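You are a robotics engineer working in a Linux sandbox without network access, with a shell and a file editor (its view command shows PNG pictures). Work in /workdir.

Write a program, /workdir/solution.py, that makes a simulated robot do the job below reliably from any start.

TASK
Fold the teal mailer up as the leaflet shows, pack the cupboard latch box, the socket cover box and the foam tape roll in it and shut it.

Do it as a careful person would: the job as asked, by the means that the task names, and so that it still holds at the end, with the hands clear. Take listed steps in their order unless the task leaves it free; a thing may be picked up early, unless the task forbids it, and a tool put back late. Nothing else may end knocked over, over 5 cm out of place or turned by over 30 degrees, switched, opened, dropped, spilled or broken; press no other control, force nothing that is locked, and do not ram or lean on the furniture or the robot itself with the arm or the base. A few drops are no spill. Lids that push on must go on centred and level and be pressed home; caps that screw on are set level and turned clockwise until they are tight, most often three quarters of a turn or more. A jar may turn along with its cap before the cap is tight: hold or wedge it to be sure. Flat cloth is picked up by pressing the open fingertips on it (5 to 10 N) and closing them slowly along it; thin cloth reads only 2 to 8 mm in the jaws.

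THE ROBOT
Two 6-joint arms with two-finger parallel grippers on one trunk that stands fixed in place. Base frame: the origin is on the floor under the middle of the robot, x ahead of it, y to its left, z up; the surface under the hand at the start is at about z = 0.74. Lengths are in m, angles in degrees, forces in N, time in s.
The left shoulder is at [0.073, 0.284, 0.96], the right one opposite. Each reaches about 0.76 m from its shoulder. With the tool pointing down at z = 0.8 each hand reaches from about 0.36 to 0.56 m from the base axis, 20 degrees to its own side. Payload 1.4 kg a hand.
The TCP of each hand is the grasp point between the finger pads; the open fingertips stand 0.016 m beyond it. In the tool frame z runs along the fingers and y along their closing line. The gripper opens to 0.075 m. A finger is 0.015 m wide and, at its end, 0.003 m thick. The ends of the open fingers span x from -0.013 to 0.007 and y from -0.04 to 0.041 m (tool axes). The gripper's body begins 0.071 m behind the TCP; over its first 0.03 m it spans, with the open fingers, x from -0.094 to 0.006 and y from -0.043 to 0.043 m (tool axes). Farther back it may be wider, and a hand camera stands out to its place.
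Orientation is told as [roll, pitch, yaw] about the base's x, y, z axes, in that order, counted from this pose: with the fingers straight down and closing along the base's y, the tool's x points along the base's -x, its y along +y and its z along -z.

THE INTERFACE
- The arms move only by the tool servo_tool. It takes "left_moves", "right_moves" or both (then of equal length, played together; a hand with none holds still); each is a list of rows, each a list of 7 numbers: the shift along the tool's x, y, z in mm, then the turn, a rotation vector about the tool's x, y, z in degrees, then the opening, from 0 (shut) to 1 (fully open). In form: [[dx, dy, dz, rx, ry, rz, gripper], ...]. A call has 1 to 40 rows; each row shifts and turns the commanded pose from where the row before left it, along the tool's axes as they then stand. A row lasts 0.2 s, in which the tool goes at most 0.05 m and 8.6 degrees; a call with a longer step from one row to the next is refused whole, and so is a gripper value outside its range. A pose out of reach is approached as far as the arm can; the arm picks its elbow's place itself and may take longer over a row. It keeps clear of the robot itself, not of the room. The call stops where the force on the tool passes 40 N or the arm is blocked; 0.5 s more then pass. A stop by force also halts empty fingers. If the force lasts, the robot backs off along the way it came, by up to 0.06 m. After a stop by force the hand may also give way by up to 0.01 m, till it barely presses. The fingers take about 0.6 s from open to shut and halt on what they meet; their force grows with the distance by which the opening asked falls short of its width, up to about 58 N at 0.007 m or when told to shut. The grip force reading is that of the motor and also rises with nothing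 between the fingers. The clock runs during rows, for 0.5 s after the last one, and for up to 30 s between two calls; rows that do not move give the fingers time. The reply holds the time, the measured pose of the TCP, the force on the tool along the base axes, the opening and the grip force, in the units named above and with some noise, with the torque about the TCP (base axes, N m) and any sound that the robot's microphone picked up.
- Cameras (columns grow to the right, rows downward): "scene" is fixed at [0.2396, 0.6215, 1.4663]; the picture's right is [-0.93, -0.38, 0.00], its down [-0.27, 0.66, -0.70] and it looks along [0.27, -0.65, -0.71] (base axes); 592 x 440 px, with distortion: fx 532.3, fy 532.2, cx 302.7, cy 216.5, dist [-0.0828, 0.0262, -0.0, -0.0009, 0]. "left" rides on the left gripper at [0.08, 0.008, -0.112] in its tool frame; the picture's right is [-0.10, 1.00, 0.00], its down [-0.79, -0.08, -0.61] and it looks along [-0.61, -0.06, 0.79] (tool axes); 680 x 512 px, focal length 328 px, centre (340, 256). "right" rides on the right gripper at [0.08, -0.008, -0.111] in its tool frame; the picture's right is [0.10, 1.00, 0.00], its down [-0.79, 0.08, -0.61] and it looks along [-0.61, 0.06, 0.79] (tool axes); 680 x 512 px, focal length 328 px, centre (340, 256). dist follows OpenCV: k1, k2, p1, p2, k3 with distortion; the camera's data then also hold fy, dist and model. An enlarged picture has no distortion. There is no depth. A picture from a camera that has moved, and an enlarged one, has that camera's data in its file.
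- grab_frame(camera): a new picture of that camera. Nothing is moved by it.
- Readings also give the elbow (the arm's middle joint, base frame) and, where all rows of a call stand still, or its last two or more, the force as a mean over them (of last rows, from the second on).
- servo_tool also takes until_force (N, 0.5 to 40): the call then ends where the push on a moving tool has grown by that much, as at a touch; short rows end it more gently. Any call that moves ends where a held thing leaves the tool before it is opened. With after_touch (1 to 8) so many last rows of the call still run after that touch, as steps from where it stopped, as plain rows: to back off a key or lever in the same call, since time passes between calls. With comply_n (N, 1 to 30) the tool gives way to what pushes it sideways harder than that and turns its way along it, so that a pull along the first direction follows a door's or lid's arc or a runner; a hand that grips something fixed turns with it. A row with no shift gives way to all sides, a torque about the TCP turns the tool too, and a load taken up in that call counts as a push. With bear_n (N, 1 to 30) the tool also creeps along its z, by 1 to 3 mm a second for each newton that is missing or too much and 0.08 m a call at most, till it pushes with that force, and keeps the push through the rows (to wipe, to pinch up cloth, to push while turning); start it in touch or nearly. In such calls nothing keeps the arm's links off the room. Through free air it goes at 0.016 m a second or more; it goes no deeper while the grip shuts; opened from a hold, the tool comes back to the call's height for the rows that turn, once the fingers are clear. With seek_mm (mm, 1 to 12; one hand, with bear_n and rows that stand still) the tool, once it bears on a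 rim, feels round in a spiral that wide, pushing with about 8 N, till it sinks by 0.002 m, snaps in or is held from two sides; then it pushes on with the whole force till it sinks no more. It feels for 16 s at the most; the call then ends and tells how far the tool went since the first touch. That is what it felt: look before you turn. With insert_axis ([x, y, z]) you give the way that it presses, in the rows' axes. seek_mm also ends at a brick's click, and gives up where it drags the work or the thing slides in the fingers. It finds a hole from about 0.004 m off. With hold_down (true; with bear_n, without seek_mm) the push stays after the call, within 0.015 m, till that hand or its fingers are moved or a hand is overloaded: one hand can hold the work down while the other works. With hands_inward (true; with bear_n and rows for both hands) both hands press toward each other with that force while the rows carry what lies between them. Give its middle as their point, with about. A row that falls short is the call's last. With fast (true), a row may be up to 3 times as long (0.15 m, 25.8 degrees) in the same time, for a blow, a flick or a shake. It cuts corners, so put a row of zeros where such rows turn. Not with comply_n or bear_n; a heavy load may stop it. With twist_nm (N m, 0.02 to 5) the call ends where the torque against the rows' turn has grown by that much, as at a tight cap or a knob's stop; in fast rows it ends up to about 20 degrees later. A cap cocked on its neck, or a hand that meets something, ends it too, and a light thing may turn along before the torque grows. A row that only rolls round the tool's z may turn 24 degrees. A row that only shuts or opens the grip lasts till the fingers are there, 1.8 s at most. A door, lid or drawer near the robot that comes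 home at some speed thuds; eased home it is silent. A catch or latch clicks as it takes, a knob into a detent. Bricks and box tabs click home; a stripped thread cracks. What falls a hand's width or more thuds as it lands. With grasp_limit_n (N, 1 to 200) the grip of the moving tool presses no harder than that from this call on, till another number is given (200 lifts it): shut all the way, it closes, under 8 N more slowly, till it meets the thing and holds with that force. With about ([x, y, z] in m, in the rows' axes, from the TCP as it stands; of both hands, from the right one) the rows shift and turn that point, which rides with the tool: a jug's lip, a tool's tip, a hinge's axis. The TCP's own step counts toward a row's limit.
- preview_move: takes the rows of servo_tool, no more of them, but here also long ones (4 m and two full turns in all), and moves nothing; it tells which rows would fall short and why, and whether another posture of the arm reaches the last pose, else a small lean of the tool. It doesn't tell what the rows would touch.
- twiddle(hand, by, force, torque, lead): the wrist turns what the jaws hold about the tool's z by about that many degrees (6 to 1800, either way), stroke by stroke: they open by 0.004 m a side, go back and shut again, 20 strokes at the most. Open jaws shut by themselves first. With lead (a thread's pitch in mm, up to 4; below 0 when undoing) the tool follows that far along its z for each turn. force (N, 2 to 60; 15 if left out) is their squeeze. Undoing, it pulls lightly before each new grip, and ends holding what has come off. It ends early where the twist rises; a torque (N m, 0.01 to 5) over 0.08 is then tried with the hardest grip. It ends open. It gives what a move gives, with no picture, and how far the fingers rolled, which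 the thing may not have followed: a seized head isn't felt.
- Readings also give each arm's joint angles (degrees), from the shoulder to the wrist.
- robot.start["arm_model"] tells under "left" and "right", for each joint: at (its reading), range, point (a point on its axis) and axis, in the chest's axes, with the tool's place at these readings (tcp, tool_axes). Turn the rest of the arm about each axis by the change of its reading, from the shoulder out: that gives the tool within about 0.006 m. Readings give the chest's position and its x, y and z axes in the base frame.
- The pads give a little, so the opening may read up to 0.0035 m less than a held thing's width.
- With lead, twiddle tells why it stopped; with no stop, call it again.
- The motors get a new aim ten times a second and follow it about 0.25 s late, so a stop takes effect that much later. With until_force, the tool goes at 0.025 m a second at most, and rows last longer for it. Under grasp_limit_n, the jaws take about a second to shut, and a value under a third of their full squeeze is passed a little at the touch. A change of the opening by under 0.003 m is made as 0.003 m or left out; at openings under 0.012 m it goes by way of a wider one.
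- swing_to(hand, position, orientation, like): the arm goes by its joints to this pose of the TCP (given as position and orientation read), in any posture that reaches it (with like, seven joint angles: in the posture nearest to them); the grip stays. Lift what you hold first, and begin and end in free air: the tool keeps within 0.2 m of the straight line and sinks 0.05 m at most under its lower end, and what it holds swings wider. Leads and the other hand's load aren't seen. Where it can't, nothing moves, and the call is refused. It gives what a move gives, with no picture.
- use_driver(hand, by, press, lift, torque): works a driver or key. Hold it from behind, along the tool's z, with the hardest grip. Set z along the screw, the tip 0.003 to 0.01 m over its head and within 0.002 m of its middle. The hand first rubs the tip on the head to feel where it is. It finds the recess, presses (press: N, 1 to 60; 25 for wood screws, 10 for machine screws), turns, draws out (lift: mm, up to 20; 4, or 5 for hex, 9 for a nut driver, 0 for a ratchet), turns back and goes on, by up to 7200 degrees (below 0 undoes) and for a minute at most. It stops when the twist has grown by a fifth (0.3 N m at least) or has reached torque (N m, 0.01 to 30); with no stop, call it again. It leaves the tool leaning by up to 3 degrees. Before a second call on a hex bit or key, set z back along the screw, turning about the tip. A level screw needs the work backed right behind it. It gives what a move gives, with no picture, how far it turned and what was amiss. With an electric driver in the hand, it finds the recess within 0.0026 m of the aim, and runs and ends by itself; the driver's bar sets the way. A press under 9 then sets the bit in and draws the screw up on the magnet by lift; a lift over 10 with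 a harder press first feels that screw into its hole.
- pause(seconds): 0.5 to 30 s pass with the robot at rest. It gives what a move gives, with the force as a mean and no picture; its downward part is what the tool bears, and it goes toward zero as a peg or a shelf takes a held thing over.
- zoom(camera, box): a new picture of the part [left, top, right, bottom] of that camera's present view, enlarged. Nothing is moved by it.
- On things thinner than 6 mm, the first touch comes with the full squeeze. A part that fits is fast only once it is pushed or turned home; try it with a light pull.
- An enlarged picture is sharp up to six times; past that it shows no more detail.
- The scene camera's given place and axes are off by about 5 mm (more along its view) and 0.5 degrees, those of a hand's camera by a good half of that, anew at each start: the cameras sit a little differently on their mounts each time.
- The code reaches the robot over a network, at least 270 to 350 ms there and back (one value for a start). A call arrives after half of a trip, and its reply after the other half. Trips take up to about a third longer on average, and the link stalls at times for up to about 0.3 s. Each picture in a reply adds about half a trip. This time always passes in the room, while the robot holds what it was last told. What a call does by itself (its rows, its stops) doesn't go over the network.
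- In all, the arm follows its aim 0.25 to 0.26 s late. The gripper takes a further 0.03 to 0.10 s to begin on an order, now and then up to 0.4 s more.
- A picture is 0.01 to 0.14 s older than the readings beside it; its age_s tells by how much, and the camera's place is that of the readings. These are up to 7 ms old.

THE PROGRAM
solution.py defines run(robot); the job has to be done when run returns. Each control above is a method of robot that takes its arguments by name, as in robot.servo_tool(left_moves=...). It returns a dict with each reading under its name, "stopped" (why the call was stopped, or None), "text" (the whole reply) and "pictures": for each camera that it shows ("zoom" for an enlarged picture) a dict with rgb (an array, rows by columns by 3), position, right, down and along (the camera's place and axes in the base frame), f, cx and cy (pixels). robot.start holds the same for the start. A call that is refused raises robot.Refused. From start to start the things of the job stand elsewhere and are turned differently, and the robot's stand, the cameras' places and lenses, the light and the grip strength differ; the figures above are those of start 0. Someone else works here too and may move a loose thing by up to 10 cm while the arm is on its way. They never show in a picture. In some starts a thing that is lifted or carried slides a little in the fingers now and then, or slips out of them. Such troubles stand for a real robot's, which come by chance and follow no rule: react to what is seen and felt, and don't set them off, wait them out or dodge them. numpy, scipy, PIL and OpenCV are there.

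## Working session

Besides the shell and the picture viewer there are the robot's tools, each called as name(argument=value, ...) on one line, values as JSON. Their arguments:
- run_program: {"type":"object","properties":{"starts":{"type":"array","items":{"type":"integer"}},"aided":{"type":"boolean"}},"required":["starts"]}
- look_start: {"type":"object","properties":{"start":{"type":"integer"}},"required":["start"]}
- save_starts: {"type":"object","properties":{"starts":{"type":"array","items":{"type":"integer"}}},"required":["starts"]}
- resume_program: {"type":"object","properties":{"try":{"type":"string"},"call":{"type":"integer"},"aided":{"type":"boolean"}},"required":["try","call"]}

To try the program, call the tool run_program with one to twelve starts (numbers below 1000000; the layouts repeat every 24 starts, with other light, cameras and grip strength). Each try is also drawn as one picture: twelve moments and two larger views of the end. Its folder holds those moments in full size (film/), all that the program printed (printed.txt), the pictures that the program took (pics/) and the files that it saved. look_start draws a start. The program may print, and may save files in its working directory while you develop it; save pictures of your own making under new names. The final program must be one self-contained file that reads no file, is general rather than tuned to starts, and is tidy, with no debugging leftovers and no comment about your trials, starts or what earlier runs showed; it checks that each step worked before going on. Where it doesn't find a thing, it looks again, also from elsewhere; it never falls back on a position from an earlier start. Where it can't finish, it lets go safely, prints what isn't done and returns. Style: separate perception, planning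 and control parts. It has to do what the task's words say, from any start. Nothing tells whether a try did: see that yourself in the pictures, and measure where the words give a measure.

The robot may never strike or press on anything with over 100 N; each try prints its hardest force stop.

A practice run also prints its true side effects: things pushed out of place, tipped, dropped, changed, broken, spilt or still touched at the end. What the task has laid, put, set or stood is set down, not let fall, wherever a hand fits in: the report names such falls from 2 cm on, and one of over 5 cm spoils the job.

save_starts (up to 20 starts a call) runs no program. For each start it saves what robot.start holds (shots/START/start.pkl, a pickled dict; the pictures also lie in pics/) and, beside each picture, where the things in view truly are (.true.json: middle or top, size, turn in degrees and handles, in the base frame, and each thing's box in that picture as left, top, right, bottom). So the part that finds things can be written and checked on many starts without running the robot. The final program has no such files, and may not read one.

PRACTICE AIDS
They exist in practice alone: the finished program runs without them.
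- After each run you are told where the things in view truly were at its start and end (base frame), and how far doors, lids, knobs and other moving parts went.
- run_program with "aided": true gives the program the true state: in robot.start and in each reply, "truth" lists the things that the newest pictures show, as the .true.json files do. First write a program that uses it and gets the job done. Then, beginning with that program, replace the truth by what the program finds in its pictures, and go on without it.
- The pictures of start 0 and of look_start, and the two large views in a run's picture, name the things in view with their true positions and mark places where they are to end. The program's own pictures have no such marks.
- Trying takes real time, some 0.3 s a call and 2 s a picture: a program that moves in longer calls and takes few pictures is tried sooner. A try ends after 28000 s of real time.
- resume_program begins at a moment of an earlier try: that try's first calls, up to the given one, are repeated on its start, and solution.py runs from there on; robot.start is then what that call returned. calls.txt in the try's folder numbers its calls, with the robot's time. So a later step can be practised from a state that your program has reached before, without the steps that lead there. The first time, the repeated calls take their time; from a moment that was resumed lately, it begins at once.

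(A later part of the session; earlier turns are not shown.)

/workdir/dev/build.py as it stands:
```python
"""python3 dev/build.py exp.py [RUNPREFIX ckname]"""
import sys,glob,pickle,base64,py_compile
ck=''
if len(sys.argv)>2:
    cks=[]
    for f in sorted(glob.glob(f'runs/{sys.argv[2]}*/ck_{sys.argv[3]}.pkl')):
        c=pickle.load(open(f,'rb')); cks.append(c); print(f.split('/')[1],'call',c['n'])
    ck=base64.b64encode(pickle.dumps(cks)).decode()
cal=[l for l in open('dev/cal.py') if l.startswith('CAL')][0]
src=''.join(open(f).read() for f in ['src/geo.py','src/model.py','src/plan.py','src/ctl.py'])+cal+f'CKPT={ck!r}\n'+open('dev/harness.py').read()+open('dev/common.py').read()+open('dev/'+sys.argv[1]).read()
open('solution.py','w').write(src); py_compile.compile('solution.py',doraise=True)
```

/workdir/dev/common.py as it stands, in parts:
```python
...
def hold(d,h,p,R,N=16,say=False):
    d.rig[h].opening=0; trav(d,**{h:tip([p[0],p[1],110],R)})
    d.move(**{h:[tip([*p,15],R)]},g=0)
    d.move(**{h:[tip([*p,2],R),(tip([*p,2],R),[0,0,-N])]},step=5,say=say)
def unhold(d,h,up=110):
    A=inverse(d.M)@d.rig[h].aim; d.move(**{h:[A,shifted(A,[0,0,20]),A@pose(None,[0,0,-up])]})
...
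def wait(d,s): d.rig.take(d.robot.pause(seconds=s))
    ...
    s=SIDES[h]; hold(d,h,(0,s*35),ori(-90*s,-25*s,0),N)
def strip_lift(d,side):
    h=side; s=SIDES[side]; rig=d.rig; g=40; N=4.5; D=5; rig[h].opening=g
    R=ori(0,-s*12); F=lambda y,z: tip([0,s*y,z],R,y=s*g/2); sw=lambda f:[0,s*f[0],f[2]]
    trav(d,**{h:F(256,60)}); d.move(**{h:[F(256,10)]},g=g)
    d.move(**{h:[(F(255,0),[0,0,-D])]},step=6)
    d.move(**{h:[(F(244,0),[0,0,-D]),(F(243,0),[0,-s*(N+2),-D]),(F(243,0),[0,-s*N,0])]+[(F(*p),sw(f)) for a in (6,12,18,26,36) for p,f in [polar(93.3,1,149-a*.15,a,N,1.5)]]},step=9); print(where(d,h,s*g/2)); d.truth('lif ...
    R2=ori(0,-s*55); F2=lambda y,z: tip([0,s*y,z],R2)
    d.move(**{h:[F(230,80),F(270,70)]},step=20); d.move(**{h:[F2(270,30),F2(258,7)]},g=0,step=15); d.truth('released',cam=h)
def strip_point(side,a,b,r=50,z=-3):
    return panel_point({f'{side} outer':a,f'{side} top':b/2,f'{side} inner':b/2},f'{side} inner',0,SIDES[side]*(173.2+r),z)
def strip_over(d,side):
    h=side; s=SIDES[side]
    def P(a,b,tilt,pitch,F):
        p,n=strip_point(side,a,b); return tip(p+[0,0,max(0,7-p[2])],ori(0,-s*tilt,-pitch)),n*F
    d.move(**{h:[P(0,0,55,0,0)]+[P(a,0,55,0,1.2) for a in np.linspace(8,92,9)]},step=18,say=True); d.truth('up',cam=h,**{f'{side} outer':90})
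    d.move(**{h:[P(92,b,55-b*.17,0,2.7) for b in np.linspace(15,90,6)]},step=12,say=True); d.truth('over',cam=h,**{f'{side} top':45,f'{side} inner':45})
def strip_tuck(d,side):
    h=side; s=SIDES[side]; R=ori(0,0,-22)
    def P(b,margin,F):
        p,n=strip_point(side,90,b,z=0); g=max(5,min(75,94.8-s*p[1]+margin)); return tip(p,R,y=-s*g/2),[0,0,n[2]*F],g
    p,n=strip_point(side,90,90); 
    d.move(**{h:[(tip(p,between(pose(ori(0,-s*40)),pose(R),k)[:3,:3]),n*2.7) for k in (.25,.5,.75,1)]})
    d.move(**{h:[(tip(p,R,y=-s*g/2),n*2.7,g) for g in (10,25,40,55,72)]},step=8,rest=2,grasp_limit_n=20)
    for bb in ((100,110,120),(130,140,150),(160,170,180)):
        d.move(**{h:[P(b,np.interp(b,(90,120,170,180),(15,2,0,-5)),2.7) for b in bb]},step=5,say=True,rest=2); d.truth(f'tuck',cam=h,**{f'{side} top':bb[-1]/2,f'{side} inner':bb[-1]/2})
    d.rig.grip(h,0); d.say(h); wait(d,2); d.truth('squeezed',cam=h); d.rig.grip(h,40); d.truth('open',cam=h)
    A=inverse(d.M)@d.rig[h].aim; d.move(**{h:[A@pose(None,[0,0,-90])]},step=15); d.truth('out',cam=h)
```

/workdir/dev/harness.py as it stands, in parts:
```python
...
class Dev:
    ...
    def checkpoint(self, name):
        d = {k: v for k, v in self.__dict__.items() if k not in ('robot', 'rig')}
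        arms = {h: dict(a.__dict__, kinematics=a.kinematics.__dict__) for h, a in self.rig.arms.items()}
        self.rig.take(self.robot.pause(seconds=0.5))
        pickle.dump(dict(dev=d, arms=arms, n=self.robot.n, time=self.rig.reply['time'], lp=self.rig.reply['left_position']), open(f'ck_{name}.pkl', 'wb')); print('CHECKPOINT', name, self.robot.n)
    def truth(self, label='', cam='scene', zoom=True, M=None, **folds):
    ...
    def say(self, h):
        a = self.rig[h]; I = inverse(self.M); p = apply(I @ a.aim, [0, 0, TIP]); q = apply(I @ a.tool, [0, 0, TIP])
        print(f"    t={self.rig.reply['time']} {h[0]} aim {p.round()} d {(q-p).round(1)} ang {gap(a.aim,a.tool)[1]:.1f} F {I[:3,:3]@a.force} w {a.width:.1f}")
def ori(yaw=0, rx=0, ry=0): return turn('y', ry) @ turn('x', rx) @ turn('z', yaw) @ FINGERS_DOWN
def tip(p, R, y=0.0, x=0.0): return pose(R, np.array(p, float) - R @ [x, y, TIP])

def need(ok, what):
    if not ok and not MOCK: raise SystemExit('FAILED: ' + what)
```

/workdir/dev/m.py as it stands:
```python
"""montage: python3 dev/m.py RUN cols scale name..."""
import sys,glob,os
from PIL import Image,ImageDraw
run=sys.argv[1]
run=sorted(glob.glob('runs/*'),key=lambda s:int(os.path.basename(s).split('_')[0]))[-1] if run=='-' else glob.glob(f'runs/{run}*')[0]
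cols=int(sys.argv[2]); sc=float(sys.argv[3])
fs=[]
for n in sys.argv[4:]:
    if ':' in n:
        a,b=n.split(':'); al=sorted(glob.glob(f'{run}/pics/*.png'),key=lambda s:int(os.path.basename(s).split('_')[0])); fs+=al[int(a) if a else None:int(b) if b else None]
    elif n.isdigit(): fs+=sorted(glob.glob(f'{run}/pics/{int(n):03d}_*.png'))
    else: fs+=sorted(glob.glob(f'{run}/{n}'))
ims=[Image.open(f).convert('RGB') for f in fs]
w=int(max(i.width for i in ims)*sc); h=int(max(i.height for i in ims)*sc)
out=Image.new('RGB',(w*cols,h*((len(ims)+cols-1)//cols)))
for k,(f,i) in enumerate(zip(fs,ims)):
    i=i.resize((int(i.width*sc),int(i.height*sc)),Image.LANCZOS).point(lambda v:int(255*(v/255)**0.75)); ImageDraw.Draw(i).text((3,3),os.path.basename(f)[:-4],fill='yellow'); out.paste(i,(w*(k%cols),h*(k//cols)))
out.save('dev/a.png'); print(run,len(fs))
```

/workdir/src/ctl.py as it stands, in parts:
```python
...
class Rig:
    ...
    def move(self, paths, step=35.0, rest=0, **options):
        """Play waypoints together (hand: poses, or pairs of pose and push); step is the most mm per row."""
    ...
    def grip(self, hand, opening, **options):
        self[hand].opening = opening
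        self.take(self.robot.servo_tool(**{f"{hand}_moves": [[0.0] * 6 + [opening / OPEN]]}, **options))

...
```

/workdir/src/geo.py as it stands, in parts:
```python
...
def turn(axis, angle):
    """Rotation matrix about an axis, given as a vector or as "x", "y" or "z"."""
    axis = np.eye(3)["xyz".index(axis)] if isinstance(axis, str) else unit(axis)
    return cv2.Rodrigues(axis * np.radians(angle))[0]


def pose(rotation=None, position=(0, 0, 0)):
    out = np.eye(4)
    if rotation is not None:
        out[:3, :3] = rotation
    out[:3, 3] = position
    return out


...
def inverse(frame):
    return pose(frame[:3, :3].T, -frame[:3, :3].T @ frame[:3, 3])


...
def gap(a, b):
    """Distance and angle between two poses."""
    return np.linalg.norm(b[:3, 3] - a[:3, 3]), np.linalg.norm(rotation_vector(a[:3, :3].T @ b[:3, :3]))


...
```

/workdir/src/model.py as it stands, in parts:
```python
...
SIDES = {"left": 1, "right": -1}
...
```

resume_program(try="035_start10", call=124, aided=true)

```text
start 10: the program ran to its end; ended at 376 s after 31 calls; force stops 0; side effects: kit mailer right inner is still touched; picture: runs/036_start10/film.png
truly, at the start (base frame, m): teal mailer middle [0.379, -0.05, 0.741], turned -86.0 degrees; cupboard latch box middle [0.507, 0.376, 0.749], turned -176.0 degrees; teal mailer inside top [0.382, -0.049, 0.743], turned -86.0 degrees; socket cover box middle [0.301, -0.363, 0.748], turned 26.0 degrees; foam tape roll middle [0.462, -0.394, 0.748], turned 134.0 degrees; teal mailer left front ear middle [0.281, 0.057, 0.741], turned to -0.0 degrees (shut 90.0, open 0.0); teal mailer right inner wall middle [0.394, -0.258, 0.741], turned to 0.0 degrees (shut 90.0, open 0.0); teal mailer right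 wall top middle [0.391, -0.219, 0.741], turned to 0.0 degrees (shut 90.0, open 0.0); teal mailer front wall middle [0.289, -0.056, 0.741], turned to -0.0 degrees (shut 90.0, open 0.0); teal mailer right outer wall middle [0.388, -0.179, 0.741], turned to -0.0 degrees (shut 90.0, open 0.0); teal mailer left outer wall middle [0.369, 0.08, 0.741], turned to -0.0 degrees (shut 90.0, open 0.0); teal mailer right front ear middle [0.298, -0.17, 0.741], turned to -0.0 degrees (shut 90.0, open 0.0); teal mailer left wall top middle [0.366, 0.12, 0.741], turned to 0.0 degrees (shut 90.0, open 0.0); teal mailer left inner wall middle [0.363, 0.159, 0.741], turned to 0.0 degrees (shut 90.0, open 0.0); teal mailer right back ear middle [0.476, -0.157, 0.741], turned to 0.0 degrees (shut 90.0, open 0.0); teal mailer left back ear middle [0.459, 0.071, 0.741], turned to 0.0 degrees (shut 90.0, open 0.0)
truly, at the end (base frame, m): teal mailer middle [0.397, -0.029, 0.741], turned -96.0 degrees; cupboard latch box middle [0.507, 0.376, 0.749], turned -176.0 degrees; teal mailer inside top [0.401, -0.03, 0.743], turned -96.0 degrees; foam tape roll middle [0.462, -0.395, 0.748], turned 133.0 degrees; teal mailer right inner wall middle [0.391, -0.084, 0.835], turned to 9.8 degrees (shut 90.0, open 0.0); teal mailer right wall top middle [0.388, -0.119, 0.817], turned to 52.1 degrees (shut 90.0, open 0.0); teal mailer right front ear middle [0.34, -0.112, 0.784], turned to 93.1 degrees (shut 90.0, open 0.0); teal mailer right outer wall middle [0.387, -0.122, 0.778], turned to 90.5 degrees (shut 90.0, open 0.0); teal mailer front wall middle [0.328, -0.022, 0.774], turned to 63.9 degrees (shut 90.0, open 0.0); teal mailer right back ear middle [0.446, -0.124, 0.784], turned to 92.7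 degrees (shut 90.0, open 0.0); teal mailer back wall middle [0.474, -0.038, 0.769], turned to 49.7 degrees (shut 90.0, open 0.0); teal mailer right lid wing middle [0.516, -0.152, 0.839], turned to 0.0 degrees (shut 90.0, open 0.0); teal mailer lid middle [0.528, -0.043, 0.84], turned to 4.6 degrees (shut 90.0, open 0.0); teal mailer left front ear middle [0.34, 0.091, 0.773], turned to -0.1 degrees (shut 90.0, open 0.0); teal mailer tuck flap middle [0.578, -0.049, 0.909], turned to -1.2 degrees (shut 90.0, open 0.0); teal mailer left back ear middle [0.485, 0.076, 0.768], turned to 0.0 degrees (shut 90.0, open 0.0)
truly, parts that move: teal mailer left front ear turns from 90 (shut) to 0 (open) degrees: -0 at the start, -0.1 to -0 on the way, -0.1 at the end; teal mailer right inner wall turns from 90 (shut) to 0 (open) degrees: 0 at the start, 0 to 20.7 on the way, 9.8 at the end; teal mailer right wall top turns from 90 (shut) to 0 (open) degrees: 0 at the start, 0 to 78.9 on the way, 52.1 at the end; teal mailer front wall turns from 90 (shut) to 0 (open) degrees: -0 at the start, -0 to 79.7 on the way, 63.9 at the end; teal mailer right outer wall turns from 90 (shut) to 0 (open) degrees: -0 at the start, -0 to 119.3 on the way, 90.5 at the end; teal mailer left outer wall turns from 90 (shut) to 0 (open) degrees: -0 at the start, -0 to 0.1 on the way, 0.1 at the end; teal mailer right front ear turns from 90 (shut) to 0 (open) degrees: -0 at the start, -0 to 158.4 on the way, 93.1 at the end; teal mailer left wall top turns from 90 (shut) to 0 (open) degrees: 0 at the start, 0 to 0 on the way, -0 at the end
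[  -1.  -201.5   80. ]
  [lifted] [403.  -2.] 0.0  back=57 front=69 RBE=83 RFE=90 RI=15 RO=12 RT=35
  [released] [403.  -2.] 0.0  back=57 front=69 lid=5 RBE=83 RFE=90 RT=12
    t=337.3 r aim [ -0. -93. 131.] d [-0.8  1.   0.7] ang 1.2 F [ 1.7 -1.5 -0.2] w 0.0
  [up] [403.  -2.] 0.0  back=57 front=69 RBE=83 RFE=90 RI=9 RO=75 RT=27
    t=341.2 r aim [ -0. -36.  82.] d [-2.5 -5.  19.6] ang 2.7 F [-4.7 -7.5 10.5] w 0.0
  [over] [403.  -2.] 0.0  back=57 front=69 RBE=93 RFE=94 RI=15 RO=92 RT=47
CHECKPOINT over 139
    t=359.1 r aim [ -0. -70.  54.] d [-3.2 -2.  21.9] ang 0.6 F [-3.5 -1.8 14.2] w 53.7
  [tuck] [403.  -3.] 0.0  back=59 flap=-1 front=69 lid=4 RBE=90 RFE=90 RI=18 RO=86 RT=79
    t=362.1 r aim [ -0. -78.  34.] d [-2.3 15.4 41.4] ang 2.9 F [-8.1  1.1 22.6] w 36.5
  [tuck] [403.  -3.] 0.0  back=61 flap=-1 front=69 lid=4 RBE=115 RFE=129 RI=9 RO=101 RT=71
    t=364.9 r aim [ -0. -87.  25.] d [24.8 28.6 47.4] ang 8.7 F [-5.1 -1.6 14.4] w 5.5
  [tuck] [431.   1.] -1.1  back=57 front=60 lid=5 RBE=145 RFE=153 RI=9 RO=112 RT=67
    t=366.8 r aim [-26. -92.  25.] d [26.2 31.4 45.5] ang 9.5 F [-4.6 -0.7 14.5] w 0.0
  [squeezed] [433.   2.] -0.7  back=50 front=52 lid=5 RBE=153 RFE=158 RI=8 RO=119 RT=63
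  [open] [439.  -9.] 0.0  back=47 front=50 lid=5 RBE=150 RFE=157 RI=8 RO=119 RT=56
  [out] [397. -29.] -6.3  back=50 flap=-1 front=64 lid=5 RBE=93 RFE=93 RI=10 RO=90 RT=52
CHECKPOINT rolled 155
```

```bash
cd /workdir; python3 dev/m.py 036 4 0.5 -10: 'film/0[5]*' 'film/11*'
```

```text
runs/036_start10 12
```

View /workdir/dev/a.png

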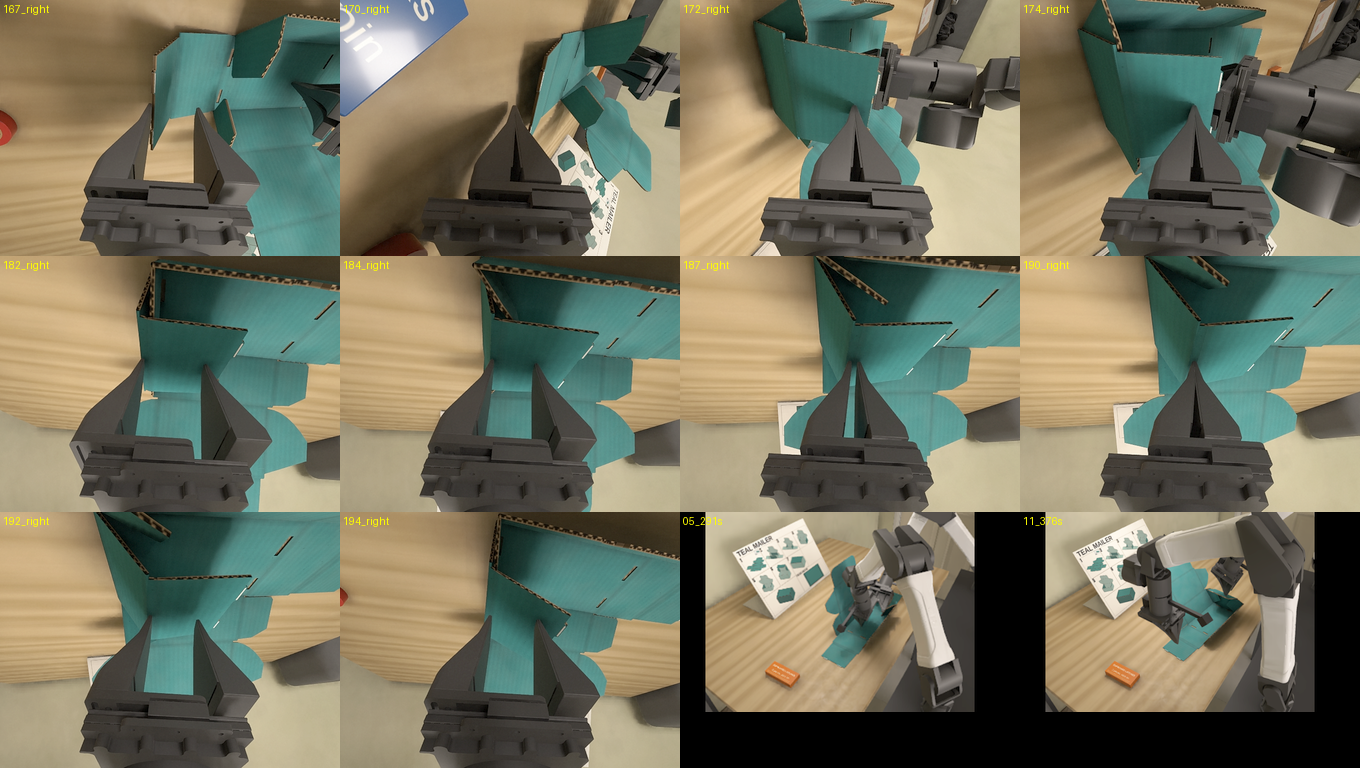

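```bash
cd /workdir; python3 - <<'E'
s=open('dev/common.py').read()
s=s.replace("np.interp(b,(90,120,170,180),(15,2,0,-5))","np.interp(b,(90,120,140,170,180),(25,25,6,0,-5))")
s=s.replace("for bb in ((100,110,120),(130,140,150),(160,170,180)):","for bb in ((100,110,120),(130,140),(150,160),(170,180)):")
open('dev/common.py','w').write(s)
E
cat > dev/e1.py <<'E'
def run(robot):
    d=Dev(robot); rig=d.rig
    strip_tuck(d,'right'); d.checkpoint('rolled')
E
python3 dev/build.py e1.py 036 over; python3 dev/mock.py 036 over | grep '??\|rror\|carry'
```

```text
036_start10 call 139
```

resume_program(try="036_start10", call=139, aided=true)

```text
start 10: the program ran to its end; ended at 384 s after 18 calls; force stops 0; side effects: none; picture: runs/037_start10/film.png
truly, at the start (base frame, m): teal mailer middle [0.379, -0.05, 0.741], turned -86.0 degrees; cupboard latch box middle [0.507, 0.376, 0.749], turned -176.0 degrees; teal mailer inside top [0.382, -0.049, 0.743], turned -86.0 degrees; socket cover box middle [0.301, -0.363, 0.748], turned 26.0 degrees; foam tape roll middle [0.462, -0.394, 0.748], turned 134.0 degrees; teal mailer left front ear middle [0.281, 0.057, 0.741], turned to -0.0 degrees (shut 90.0, open 0.0); teal mailer right inner wall middle [0.394, -0.258, 0.741], turned to 0.0 degrees (shut 90.0, open 0.0); teal mailer right wall top middle [0.391, -0.219, 0.741], turned to 0.0 degrees (shut 90.0, open 0.0); teal mailer front wall middle [0.289, -0.056, 0.741], turned to -0.0 degrees (shut 90.0, open 0.0); teal mailer right outer wall middle [0.388, -0.179, 0.741], turned to -0.0 degrees (shut 90.0, open 0.0); teal mailer left outer wall middle [0.369, 0.08, 0.741], turned to -0.0 degrees (shut 90.0, open 0.0); teal mailer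 right front ear middle [0.298, -0.17, 0.741], turned to -0.0 degrees (shut 90.0, open 0.0); teal mailer left wall top middle [0.366, 0.12, 0.741], turned to 0.0 degrees (shut 90.0, open 0.0); teal mailer left inner wall middle [0.363, 0.159, 0.741], turned to 0.0 degrees (shut 90.0, open 0.0); teal mailer right back ear middle [0.476, -0.157, 0.741], turned to 0.0 degrees (shut 90.0, open 0.0); teal mailer left back ear middle [0.459, 0.071, 0.741], turned to 0.0 degrees (shut 90.0, open 0.0)
truly, at the end (base frame, m): teal mailer middle [0.452, 0.214, 0.741], turned -94.0 degrees; cupboard latch box middle [0.542, 0.464, 0.749], turned 132.0 degrees; teal mailer inside top [0.456, 0.214, 0.743], turned -94.0 degrees; foam tape roll middle [0.462, -0.395, 0.748], turned 133.0 degrees; teal mailer right inner wall middle [0.439, 0.047, 0.816], turned to 7.3 degrees (shut 90.0, open 0.0); teal mailer right wall top middle [0.439, 0.055, 0.778], turned to 44.1 degrees (shut 90.0, open 0.0); teal mailer right front ear middle [0.4, 0.127, 0.783], turned to 88.5 degrees (shut 90.0, open 0.0); teal mailer right outer wall middle [0.442, 0.088, 0.758], turned to 27.0 degrees (shut 90.0, open 0.0); teal mailer right back ear middle [0.495, 0.113, 0.783], turned to 71.4 degrees (shut 90.0, open 0.0); teal mailer right lid wing middle [0.553, 0.097, 0.853], turned to 0.0 degrees (shut 90.0, open 0.0); teal mailer left front ear middle [0.394, 0.333, 0.774], turned to -0.1 degrees (shut 90.0, open 0.0); teal mailer front wall middle [0.384, 0.219, 0.775], turned to 67.9 degrees (shut 90.0, open 0.0); teal mailer back wall middle [0.523, 0.208, 0.774], turned to 61.4 degrees (shut 90.0, open 0.0); teal mailer left outer wall middle [0.462, 0.344, 0.742], turned to 0.0 degrees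 (shut 90.0, open 0.0); teal mailer lid middle [0.562, 0.205, 0.854], turned to 4.6 degrees (shut 90.0, open 0.0); teal mailer left lid wing middle [0.57, 0.314, 0.853], turned to 0.0 degrees (shut 90.0, open 0.0)
truly, parts that move: teal mailer left front ear turns from 90 (shut) to 0 (open) degrees: -0 at the start, -0.1 to -0 on the way, -0.1 at the end; teal mailer right inner wall turns from 90 (shut) to 0 (open) degrees: 0 at the start, 0 to 18.6 on the way, 7.3 at the end; teal mailer right wall top turns from 90 (shut) to 0 (open) degrees: 0 at the start, 0 to 75.1 on the way, 44.1 at the end; teal mailer front wall turns from 90 (shut) to 0 (open) degrees: -0 at the start, -0 to 68.6 on the way, 67.9 at the end; teal mailer right outer wall turns from 90 (shut) to 0 (open) degrees: -0 at the start, -0 to 91.7 on the way, 27 at the end; teal mailer left outer wall turns from 90 (shut) to 0 (open) degrees: -0 at the start, -0 to -0 on the way, 0 at the end; teal mailer right front ear turns from 90 (shut) to 0 (open) degrees: -0 at the start, -0 to 94.5 on the way, 88.5 at the end; teal mailer left wall top turns from 90 (shut) to 0 (open) degrees: 0 at the start, 0 to 0 on the way, -0 at the end
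    t=359.1 r aim [ -0. -81.  54.] d [ -6.8 -10.   -5.6] ang 2.8 F [ 0.  -0.1  0.7] w 74.7
  [tuck] [410.  24.] -2.9  back=60 flap=-1 front=69 lid=5 RBE=71 RFE=90 RI=8 RO=35 RT=51
    t=362.5 r aim [ -0. -77.  40.] d [-4.5 -6.4 -2. ] ang 1.4 F [-4.7 -6.7  1.4] w 47.0
  [tuck] [422.  78.] -4.7  back=61 front=68 lid=5 RBE=71 RFE=88 RI=9 RO=25 RT=58
    t=367.0 r aim [  0. -82.  29.] d [-2.1 -3.7  1.2] ang 0.8 F [0.3 0.7 1.2] w 28.5
  [tuck] [436. 141.] -5.1  back=61 front=68 lid=5 RBE=71 RFE=88 RI=10 RO=18 RT=62
    t=371.8 r aim [ -0. -87.  25.] d [ 2.9 -4.2  2.4] ang 0.5 F [ -8.2 -10.4   0.6] w 5.7
  [tuck] [450. 213.] -4.0  back=61 front=68 lid=5 RBE=71 RFE=88 RI=10 RO=15 RT=64
    t=374.1 r aim [ -11. -160.   25.] d [ 1.6 -2.1  4.1] ang 0.3 F [-1.7 -3.   0.7] w 2.7
  [squeezed] [452. 214.] -4.5  back=61 front=68 lid=5 RBE=71 RFE=88 RI=8 RO=16 RT=66
  [open] [452. 214.] -4.5  back=61 front=68 lid=5 RBE=71 RFE=88 RI=8 RO=18 RT=50
  [out] [452. 214.] -4.5  back=61 front=68 lid=5 RBE=71 RFE=88 RI=7 RO=27 RT=44
CHECKPOINT rolled 157
```

```bash
cd /workdir; python3 - <<'E'
s=open('dev/common.py').read()
a=s.index('def strip_over'); 
s=s[:a]+'''def strip_over(d,side):
    h=side; s=SIDES[side]
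    def P(a,b,tilt,pitch,F):
        p,n=strip_point(side,a,b); return tip(p+[0,0,max(0,7-p[2])],ori(0,-s*tilt,-pitch)),n*F
    d.move(**{h:[P(0,0,55,0,0)]+[P(a,0,55,0,1.2) for a in np.linspace(8,92,9)]+[P(92,b,55,b/4,2.7) for b in (15,30,40)]},step=18,say=True); d.truth('up',cam=h,**{f'{side} outer':90,f'{side} top':20,f'{side} inner':20})
def strip_tuck(d,side):
    h=side; s=SIDES[side]; M=d.M
    def P(b,g=None,F=2.7):
        roll=np.interp(b,(40,90,120,150,175),(52,28,16,8,0)); R=turn('x',-s*roll)@ori(0,0,-np.interp(b,(40,90),(10,22)))
        p,n=strip_point(side,91,b,r=np.interp(b,(40,90),(45,50)),z=0)
        if g is None: g=min(75,(94.8+np.interp(b,(90,130,170,180),(4,2,0,-5))-s*p[1])/np.cos(np.radians(roll)))
        return tip(p,R,y=-s*g/2),n*F*[0,b<100,1],g
    d.move(**{h:[P(40,g) for g in (10,25,40,55,70)]},step=8,rest=1,grasp_limit_n=20)
    for bb in ((55,70,80,90),(100,110,120),(130,140,150),(160,170,180)):
        d.move(**{h:[P(b) for b in bb]},step=6,say=True,rest=1); d.truth(f'tuck',cam=h,**{f'{side} top':bb[-1]/2,f'{side} inner':bb[-1]/2}); need(gap(M,d.M)[0]<10,'slid'); d.M=M
    d.rig.grip(h,0); d.say(h); wait(d,2); d.truth('squeezed',cam=h); d.rig.grip(h,40); d.truth('open',cam=h)
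    A=inverse(d.M)@d.rig[h].aim; d.move(**{h:[A@pose(None,[0,0,-90])]},step=15); d.truth('out',cam=h)
def hold_in(d,h,N=16):
    s=SIDES[h]; hold(d,h,(0,s*38),ori(0,-8*s,-22),N)
'''
open('dev/common.py','w').write(s)
E
cat > dev/e1.py <<'E'
def run(robot):
    d=Dev(robot); rig=d.rig
    unhold(d,'left'); hold_in(d,'left'); strip_lift(d,'right'); strip_over(d,'right'); d.checkpoint('over'); strip_tuck(d,'right'); d.checkpoint('rolled')
E
python3 dev/build.py e1.py 035 rears; python3 dev/mock.py 035 rears | grep '??\|rror\|snap'
```

```text
035_start10 call 124
   ?? t=319 {'lbodyz': -11}
  snap lifted {'l': {'base': 0}, 'r': {}}
  snap released {'l': {'base': 0}, 'r': {}}
  snap up {'l': {'base': 0}, 'r': {'RI': 0}}
  snap tuck {'l': {'base': 0}, 'r': {'RO': 3, 'RI': 0}}
  snap tuck {'l': {'base': 0}, 'r': {'RFE': 9, 'RBE': 11, 'RO': 2, 'RI': 0}}
   ?? t=355 {'arms': 160}
  snap tuck {'l': {'base': 0}, 'r': {'RFE': 6, 'RBE': 7, 'RO': 1, 'RT': 9, 'RI': 0}}
   ?? t=357 {'arms': 148}
  snap tuck {'l': {'base': 0}, 'r': {'RFE': 1, 'RBE': 6, 'RO': 0, 'RT': 0, 'RI': 0}}
   ?? t=358 {'arms': 148}
  snap squeezed {'l': {'base': 0}, 'r': {'RFE': 2, 'RBE': 6, 'RO': 0, 'RT': 0, 'RI': 0}}
   ?? t=359 {'arms': 148}
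  snap open {'l': {'base': 0}, 'r': {'RBE': 11}}
   ?? t=361 {'arms': 150}
  snap out {'l': {'base': 0}, 'r': {}}
```

resume_program(try="035_start10", call=124, aided=true)

```text
start 10: the program ran to its end; ended at 384 s after 32 calls; force stops 0; side effects: kit mailer is still touched; kit mailer right inner is still touched; picture: runs/038_start10/film.png
truly, at the start (base frame, m): teal mailer middle [0.379, -0.05, 0.741], turned -86.0 degrees; cupboard latch box middle [0.507, 0.376, 0.749], turned -176.0 degrees; teal mailer inside top [0.382, -0.049, 0.743], turned -86.0 degrees; socket cover box middle [0.301, -0.363, 0.748], turned 26.0 degrees; foam tape roll middle [0.462, -0.394, 0.748], turned 134.0 degrees; teal mailer left front ear middle [0.281, 0.057, 0.741], turned to -0.0 degrees (shut 90.0, open 0.0); teal mailer right inner wall middle [0.394, -0.258, 0.741], turned to 0.0 degrees (shut 90.0, open 0.0); teal mailer right wall top middle [0.391, -0.219, 0.741], turned to 0.0 degrees (shut 90.0, open 0.0); teal mailer front wall middle [0.289, -0.056, 0.741], turned to -0.0 degrees (shut 90.0, open 0.0); teal mailer right outer wall middle [0.388, -0.179, 0.741], turned to -0.0 degrees (shut 90.0, open 0.0); teal mailer left outer wall middle [0.369, 0.08, 0.741], turned to -0.0 degrees (shut 90.0, open 0.0); teal mailer right front ear middle [0.298, -0.17, 0.741], turned to -0.0 degrees (shut 90.0, open 0.0); teal mailer left wall top middle [0.366, 0.12, 0.741], turned to 0.0 degrees (shut 90.0, open 0.0); teal mailer left inner wall middle [0.363, 0.159, 0.741], turned to 0.0 degrees (shut 90.0, open 0.0); teal mailer right back ear middle [0.476, -0.157, 0.741], turned to 0.0 degrees (shut 90.0, open 0.0); teal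 mailer left back ear middle [0.459, 0.071, 0.741], turned to 0.0 degrees (shut 90.0, open 0.0)
truly, at the end (base frame, m): teal mailer middle [0.406, -0.003, 0.741], turned -91.0 degrees; cupboard latch box middle [0.507, 0.376, 0.749], turned -176.0 degrees; teal mailer inside top [0.41, -0.003, 0.743], turned -91.0 degrees; foam tape roll middle [0.462, -0.395, 0.748], turned 133.0 degrees; teal mailer right inner wall middle [0.405, -0.109, 0.85], turned to 1.6 degrees (shut 90.0, open 0.0); teal mailer right wall top middle [0.404, -0.121, 0.813], turned to 38.0 degrees (shut 90.0, open 0.0); teal mailer right front ear middle [0.357, -0.092, 0.784], turned to 91.5 degrees (shut 90.0, open 0.0); teal mailer front wall middle [0.336, -0.002, 0.774], turned to 63.9 degrees (shut 90.0, open 0.0); teal mailer back wall middle [0.481, -0.004, 0.772], turned to 55.6 degrees (shut 90.0, open 0.0); teal mailer left outer wall middle [0.408, 0.127, 0.742], turned to 0.0 degrees (shut 90.0, open 0.0); teal mailer right outer wall middle [0.405, -0.109, 0.776], turned to 69.2 degrees (shut 90.0, open 0.0); teal mailer left front ear middle [0.338, 0.112, 0.773], turned to -0.1 degrees (shut 90.0, open 0.0); teal mailer left back ear middle [0.481, 0.11, 0.77], turned to 0.0 degrees (shut 90.0, open 0.0); teal mailer right back ear middle [0.459, -0.097, 0.784], turned to 82.9 degrees (shut 90.0, open 0.0); teal mailer left wall top middle [0.408, 0.167, 0.742], turned to -0.0 degrees (shut 90.0, open 0.0); teal mailer lid middle [0.527, -0.005, 0.847], turned to 4.6 degrees (shut 90.0, open 0.0)
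truly, parts that move: teal mailer left front ear turns from 90 (shut) to 0 (open) degrees: -0 at the start, -0.1 to -0 on the way, -0.1 at the end; teal mailer right inner wall turns from 90 (shut) to 0 (open) degrees: 0 at the start, -10.6 to 14.9 on the way, 1.6 at the end; teal mailer right wall top turns from 90 (shut) to 0 (open) degrees: 0 at the start, 0 to 60.2 on the way, 38 at the end; teal mailer front wall turns from 90 (shut) to 0 (open) degrees: -0 at the start, -0 to 68.7 on the way, 63.9 at the end; teal mailer right outer wall turns from 90 (shut) to 0 (open) degrees: -0 at the start, -0 to 115.7 on the way, 69.2 at the end; teal mailer left outer wall turns from 90 (shut) to 0 (open) degrees: -0 at the start, -0 to 0.1 on the way, 0 at the end; teal mailer right front ear turns from 90 (shut) to 0 (open) degrees: -0 at the start, -0 to 154.2 on the way, 91.5 at the end; teal mailer left wall top turns from 90 (shut) to 0 (open) degrees: 0 at the start, 0 to 0 on the way, -0 at the end
[  -1.4 -202.9   78.9]
  [lifted] [403.  -3.] 0.0  back=57 front=69 RBE=83 RFE=90 RI=15 RO=11 RT=36
  [released] [403.  -3.] 0.0  back=57 front=69 RBE=83 RFE=90 RI=1 RT=13
    t=349.9 r aim [  0. -58. 121.] d [-1.7  1.9 -1.6] ang 0.8 F [ 7.7 -0.7 -1.3] w 0.0
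  [up] [403.  -2.] 0.0  back=57 front=69 lid=5 RBE=91 RFE=91 RI=11 RO=90 RT=31
CHECKPOINT over 139
    t=356.7 r aim [ -0. -68.  63.] d [ 5.5 23.6 33.1] ang 7.3 F [-2.5  0.  13.2] w 71.5
  [tuck] [403.  -2.] 0.0  back=57 front=65 lid=5 RBE=129 RFE=145 RI=2 RO=107 RT=29
    t=359.3 r aim [ -0. -70.  45.] d [ 7.4 37.4 43. ] ang 9.5 F [-10.3  -3.3  16.2] w 69.0
  [tuck] [403.  -2.] 0.0  back=54 front=58 lid=5 RBE=143 RFE=152 RI=-1 RO=113 RT=36
     ~ 361.6 the left forearm leant on something, up to 11 N
    t=361.6 r aim [ -0. -78.  31.] d [ 7.5 51.8 55.1] ang 14.0 F [-12.   -4.4  20.3] w 63.5
  [tuck] [404.  -2.] 0.0  back=52 front=54 lid=5 RBE=148 RFE=154 RI=-2 RO=116 RT=37
     ~ 363.8 the left forearm leant on something, up to 15 N
    t=363.8 r aim [  0. -87.  24.] d [ 8.6 58.4 60.2] ang 15.2 F [-6.9 -2.7 23.1] w 59.5
  [tuck] [405.  -3.] -0.7  back=49 front=53 lid=5 RBE=128 RFE=134 RI=-5 RO=110 RT=51
     ~ 370.2 the left forearm leant on something, up to 10 N
    t=370.2 r aim [  0. -87.  24.] d [ 9.  57.5 59.7] ang 14.6 F [-8.6 -2.1 23. ] w 59.5
  [squeezed] [406.  -3.] -0.7  back=49 front=52 lid=5 RBE=125 RFE=130 RI=-9 RO=109 RT=58
     ~ 379.5 the left forearm leant on something, up to 9 N
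  [open] [406.  -3.] -0.7  back=49 front=52 lid=5 RBE=123 RFE=128 RI=-11 RO=108 RT=60
     ~ 382.4 the left forearm leant on something, up to 8 N
  [out] [406.  -3.] -0.7  back=56 front=64 lid=5 RBE=83 RFE=92 RI=2 RO=69 RT=38
CHECKPOINT rolled 156
```

```bash
cd /workdir; python3 dev/m.py 038 3 0.62 -8:-2
```

```text
runs/038_start10 6
```

View /workdir/dev/a.png

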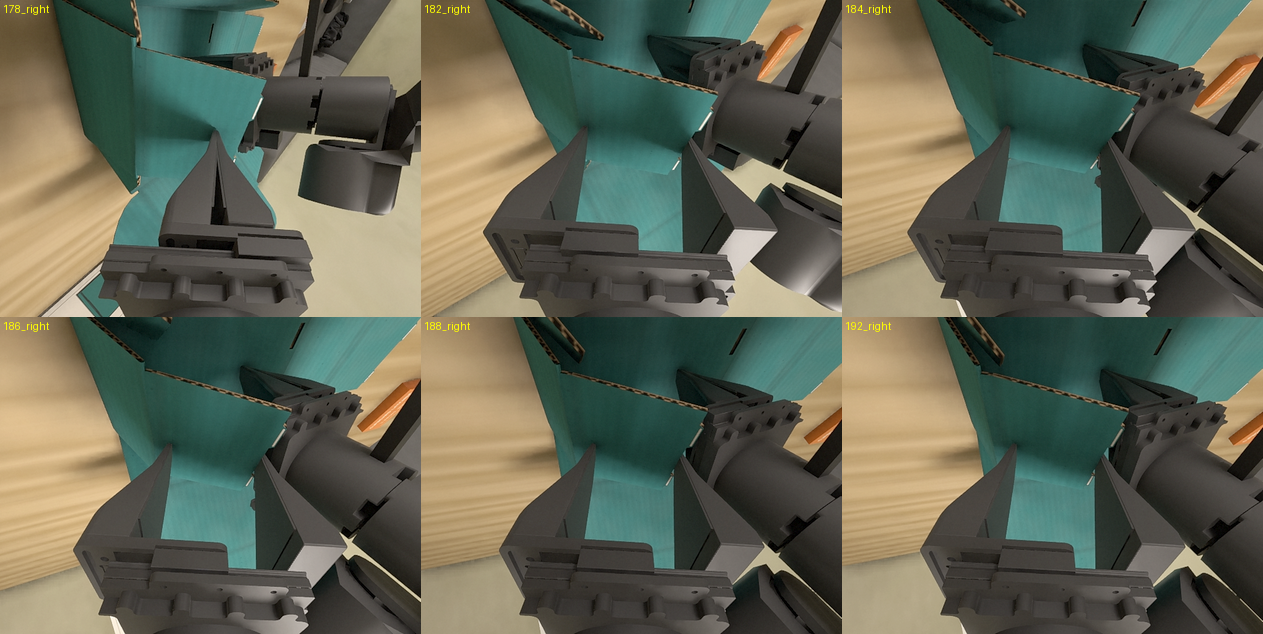

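```bash
cd /workdir; python3 - <<'E'
s=open('dev/common.py').read()
a=s.index('def strip_over'); b=s.index('def hold_in')
s=s[:a]+'''def strip_over(d,side):
    h=side; s=SIDES[side]
    def P(a,tilt,F,g=0):
        p,n=strip_point(side,a,0,r=45); return tip(p+[0,0,max(0,7-p[2])],ori(0,-s*tilt),y=-s*g/2),n*F,g
    d.move(**{h:[P(0,55,0)]+[P(a,55,1.2) for a in np.linspace(8,50,5)]+[P(60,53,1.2,20),P(70,50,1.2,45),P(80,47,1.2,65),P(88,45,1.2,75)]},step=18,say=True); d.truth('up',cam=h,**{f'{side} outer':90})
def strip_tuck(d,side):
    h=side; s=SIDES[side]; M=d.M
    def P(b,F=3.3):
        roll=np.interp(b,(0,40,90,120,150,175),(45,42,32,18,8,0)); R=turn('x',-s*roll)@ori(0,0,-np.interp(b,(0,90),(0,22)))
        p,n=strip_point(side,91,b,r=np.interp(b,(0,100,150),(44,44,50)),z=-1)
        g=min(75,(94.8+np.interp(b,(70,100,130,170,180),(15,5,2,0,-5))-s*p[1])/np.cos(np.radians(roll)))
        return tip(p,R,y=-s*g/2),n*F*[0,b<100,1],g
    for bb in ((0,20,40,55),(70,80,90),(100,110,120),(130,140,150),(160,170,180)):
        d.move(**{h:[P(b) for b in bb]},step=7,say=True,rest=1,grasp_limit_n=20); d.truth(f'tuck',cam=h,**{f'{side} top':bb[-1]/2,f'{side} inner':bb[-1]/2}); need(gap(M,d.M)[0]<10 and gap(d.rig[h].aim,d.rig[h].tool)[0]<25,'slid'); d.M=M
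    d.rig.grip(h,0); d.say(h); wait(d,2); d.truth('squeezed',cam=h); d.checkpoint('squeezed'); d.rig.grip(h,40); d.truth('open',cam=h)
    A=inverse(d.M)@d.rig[h].aim; d.move(**{h:[A@pose(None,[0,0,-90])]},step=15); d.truth('out',cam=h)
'''+s[b:]
open('dev/common.py','w').write(s)
E
cat > dev/e1.py <<'E'
def run(robot):
    d=Dev(robot); rig=d.rig
    unhold(d,'left'); hold_in(d,'left'); strip_lift(d,'right'); strip_over(d,'right'); d.checkpoint('up'); strip_tuck(d,'right'); d.checkpoint('rolled')
E
python3 dev/build.py e1.py 035 rears; python3 dev/mock.py 035 rears | grep '??\|rror\|snap'
```

```text
035_start10 call 124
   ?? t=319 {'lbodyz': -11}
  snap lifted {'l': {'base': 0}, 'r': {}}
  snap released {'l': {'base': 0}, 'r': {}}
  snap up {'l': {'base': 0}, 'r': {'RI': 0}}
  snap tuck {'l': {'base': 0}, 'r': {'RO': 3, 'RI': 0}}
  snap tuck {'l': {'base': 0}, 'r': {'RFE': 9, 'RBE': 11, 'RO': 2, 'RI': 0}}
   ?? t=355 {'arms': 160}
  snap tuck {'l': {'base': 0}, 'r': {'RFE': 6, 'RBE': 7, 'RO': 1, 'RT': 9, 'RI': 0}}
   ?? t=357 {'arms': 148}
  snap tuck {'l': {'base': 0}, 'r': {'RFE': 1, 'RBE': 6, 'RO': 0, 'RT': 0, 'RI': 0}}
   ?? t=358 {'arms': 148}
  snap squeezed {'l': {'base': 0}, 'r': {'RFE': 2, 'RBE': 6, 'RO': 0, 'RT': 0, 'RI': 0}}
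   ?? t=359 {'arms': 148}
  snap open {'l': {'base': 0}, 'r': {'RBE': 11}}
   ?? t=361 {'arms': 150}
  snap out {'l': {'base': 0}, 'r': {}}
```

resume_program(try="035_start10", call=124, aided=true)

```text
start 10: the program ran to its end; ended at 375 s after 32 calls; force stops 0; side effects: kit mailer is still touched; picture: runs/039_start10/film.png
truly, at the start (base frame, m): teal mailer middle [0.379, -0.05, 0.741], turned -86.0 degrees; cupboard latch box middle [0.507, 0.376, 0.749], turned -176.0 degrees; teal mailer inside top [0.382, -0.049, 0.743], turned -86.0 degrees; socket cover box middle [0.301, -0.363, 0.748], turned 26.0 degrees; foam tape roll middle [0.462, -0.394, 0.748], turned 134.0 degrees; teal mailer left front ear middle [0.281, 0.057, 0.741], turned to -0.0 degrees (shut 90.0, open 0.0); teal mailer right inner wall middle [0.394, -0.258, 0.741], turned to 0.0 degrees (shut 90.0, open 0.0); teal mailer right wall top middle [0.391, -0.219, 0.741], turned to 0.0 degrees (shut 90.0, open 0.0); teal mailer front wall middle [0.289, -0.056, 0.741], turned to -0.0 degrees (shut 90.0, open 0.0); teal mailer right outer wall middle [0.388, -0.179, 0.741], turned to -0.0 degrees (shut 90.0, open 0.0); teal mailer left outer wall middle [0.369, 0.08, 0.741], turned to -0.0 degrees (shut 90.0, open 0.0); teal mailer right front ear middle [0.298, -0.17, 0.741], turned to -0.0 degrees (shut 90.0, open 0.0); teal mailer left wall top middle [0.366, 0.12, 0.741], turned to 0.0 degrees (shut 90.0, open 0.0); teal mailer left inner wall middle [0.363, 0.159, 0.741], turned to 0.0 degrees (shut 90.0, open 0.0); teal mailer right back ear middle [0.476, -0.157, 0.741], turned to 0.0 degrees (shut 90.0, open 0.0); teal mailer left back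 ear middle [0.459, 0.071, 0.741], turned to 0.0 degrees (shut 90.0, open 0.0)
truly, at the end (base frame, m): teal mailer middle [0.403, -0.002, 0.741], turned -90.0 degrees; cupboard latch box middle [0.507, 0.376, 0.749], turned -176.0 degrees; teal mailer inside top [0.407, -0.002, 0.743], turned -90.0 degrees; foam tape roll middle [0.462, -0.395, 0.748], turned 133.0 degrees; teal mailer right inner wall middle [0.403, -0.105, 0.821], turned to 68.4 degrees (shut 90.0, open 0.0); teal mailer front wall middle [0.336, -0.002, 0.775], turned to 68.0 degrees (shut 90.0, open 0.0); teal mailer right front ear middle [0.358, -0.093, 0.783], turned to 86.7 degrees (shut 90.0, open 0.0); teal mailer right wall top middle [0.403, -0.138, 0.804], turned to 34.6 degrees (shut 90.0, open 0.0); teal mailer back wall middle [0.476, -0.002, 0.773], turned to 58.8 degrees (shut 90.0, open 0.0); teal mailer left outer wall middle [0.403, 0.128, 0.742], turned to 0.0 degrees (shut 90.0, open 0.0); teal mailer left front ear middle [0.336, 0.112, 0.774], turned to -0.1 degrees (shut 90.0, open 0.0); teal mailer right outer wall middle [0.403, -0.117, 0.771], turned to 54.3 degrees (shut 90.0, open 0.0); teal mailer left back ear middle [0.476, 0.112, 0.771], turned to 0.0 degrees (shut 90.0, open 0.0); teal mailer right back ear middle [0.455, -0.095, 0.784], turned to 83.1 degrees (shut 90.0, open 0.0); teal mailer left wall top middle [0.404, 0.168, 0.742], turned to -0.0 degrees (shut 90.0, open 0.0); teal mailer lid middle [0.519, -0.002, 0.851], turned to 4.6 degrees (shut 90.0, open 0.0)
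truly, parts that move: teal mailer left front ear turns from 90 (shut) to 0 (open) degrees: -0 at the start, -0.1 to -0 on the way, -0.1 at the end; teal mailer right inner wall turns from 90 (shut) to 0 (open) degrees: 0 at the start, -1.6 to 122 on the way, 68.4 at the end; teal mailer right wall top turns from 90 (shut) to 0 (open) degrees: 0 at the start, 0 to 65 on the way, 34.6 at the end; teal mailer front wall turns from 90 (shut) to 0 (open) degrees: -0 at the start, -0 to 68.7 on the way, 68 at the end; teal mailer right outer wall turns from 90 (shut) to 0 (open) degrees: -0 at the start, -0 to 97 on the way, 54.3 at the end; teal mailer left outer wall turns from 90 (shut) to 0 (open) degrees: -0 at the start, -0 to -0 on the way, 0 at the end; teal mailer right front ear turns from 90 (shut) to 0 (open) degrees: -0 at the start, -0 to 109.5 on the way, 86.7 at the end; teal mailer left wall top turns from 90 (shut) to 0 (open) degrees: 0 at the start, 0 to 0 on the way, -0 at the end
[  -1.3 -193.2   79.4]
  [lifted] [403.  -2.] 0.0  back=57 front=69 RBE=83 RFE=90 RI=-2 RT=6
  [released] [403.  -2.] 0.0  back=57 front=69 RBE=83 RFE=90 RI=-2 RT=6
    t=349.6 r aim [  0. -58. 121.] d [-2.3  2.3 -1.2] ang 1.1 F [ 7.8 -1.3 -0.2] w 0.0
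  [up] [403.  -2.] 0.0  back=57 front=69 lid=5 RBE=96 RFE=100 RI=10 RO=94 RT=25
CHECKPOINT up 139
    t=356.4 r aim [ -0. -68.  63.] d [-2.5 -1.5 -2.6] ang 0.9 F [ 0.4 -0.8  1.2] w 70.3
  [tuck] [403.  -2.] 0.0  back=58 front=68 lid=5 RBE=104 RFE=110 RI=25 RO=97 RT=62
    t=359.1 r aim [ -0. -70.  45.] d [0.6 3.5 3.2] ang 1.3 F [-0.7  0.2  2.5] w 56.8
  [tuck] [403.  -2.] 0.0  back=58 front=68 lid=5 RBE=100 RFE=103 RI=49 RO=94 RT=65
    t=361.4 r aim [ -0. -78.  31.] d [1.2 3.8 2.2] ang 1.0 F [-6.1 -4.8  3.5] w 42.3
  [tuck] [403.  -2.] 0.0  back=57 front=68 lid=5 RBE=90 RFE=90 RI=87 RO=89 RT=62
    t=363.6 r aim [  0. -87.  24.] d [1.7 4.3 5.6] ang 1.2 F [2.6 2.3 2.3] w 23.5
  [tuck] [403.  -2.] 0.0  back=58 front=68 lid=5 RBE=90 RFE=89 RI=108 RO=89 RT=57
    t=365.2 r aim [  0. -87.  24.] d [2.5 0.4 5.3] ang 0.9 F [4.8 5.4 2.3] w 17.0
  [squeezed] [403.  -2.] 0.0  back=58 front=68 lid=5 RBE=90 RFE=90 RI=122 RO=90 RT=55
  [open] [403.  -2.] 0.0  back=59 front=68 lid=5 RBE=89 RFE=89 RI=110 RO=89 RT=47
  [out] [403.  -2.] 0.0  back=59 front=68 lid=5 RBE=83 RFE=87 RI=68 RO=54 RT=35
CHECKPOINT rolled 156
```

```bash
cd /workdir; python3 - <<'E'
s=open('dev/common.py').read()
i=s.index('def hold_in'); j=s.index('def strip_lift',i); k=s.index('def strip_over',j); l=s.index('def hold_in',k)
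s=s[:i]+s[j:k]+s[l:]
open('dev/common.py','w').write(s)
E
grep -n '^def' dev/common.py; python3 dev/m.py 039 3 0.62 -6:
```

```text
1:def arc(r, a0, a1, n=None):
6:def trav(d,**P): return d.rig.travel({h:d.M@p for h,p in P.items()})
7:def where(d,h,y=0): return apply(inverse(d.M)@d.rig[h].tool,[0,y,TIP])
8:def hold(d,h,p,R,N=16,say=False):
12:def unhold(d,h,up=110):
14:def polar(h,sg,r,a,Fr=0,Ft=0):
18:def force(d,h): return inverse(d.M)[:3,:3]@d.rig[h].force
19:def wait(d,s): d.rig.take(d.robot.pause(seconds=s))
20:def front_wall(d):
37:def back_wall(d):
51:def squeeze(d):
59:def panel_point(folds,name,x,y,z=0):
61:def carry(d,goal,hands=HANDS):
76:def ear(d,side,which,top=147,r=38):
86:def strip_lift(d,side):
94:def strip_point(side,a,b,r=50,z=-3):
96:def hold_in(d,h,N=16):
98:def strip_lift(d,side):
106:def strip_point(side,a,b,r=50,z=-3):
108:def strip_over(d,side):
113:def strip_tuck(d,side):
125:def hold_in(d,h,N=16):
runs/039_start10 6
```

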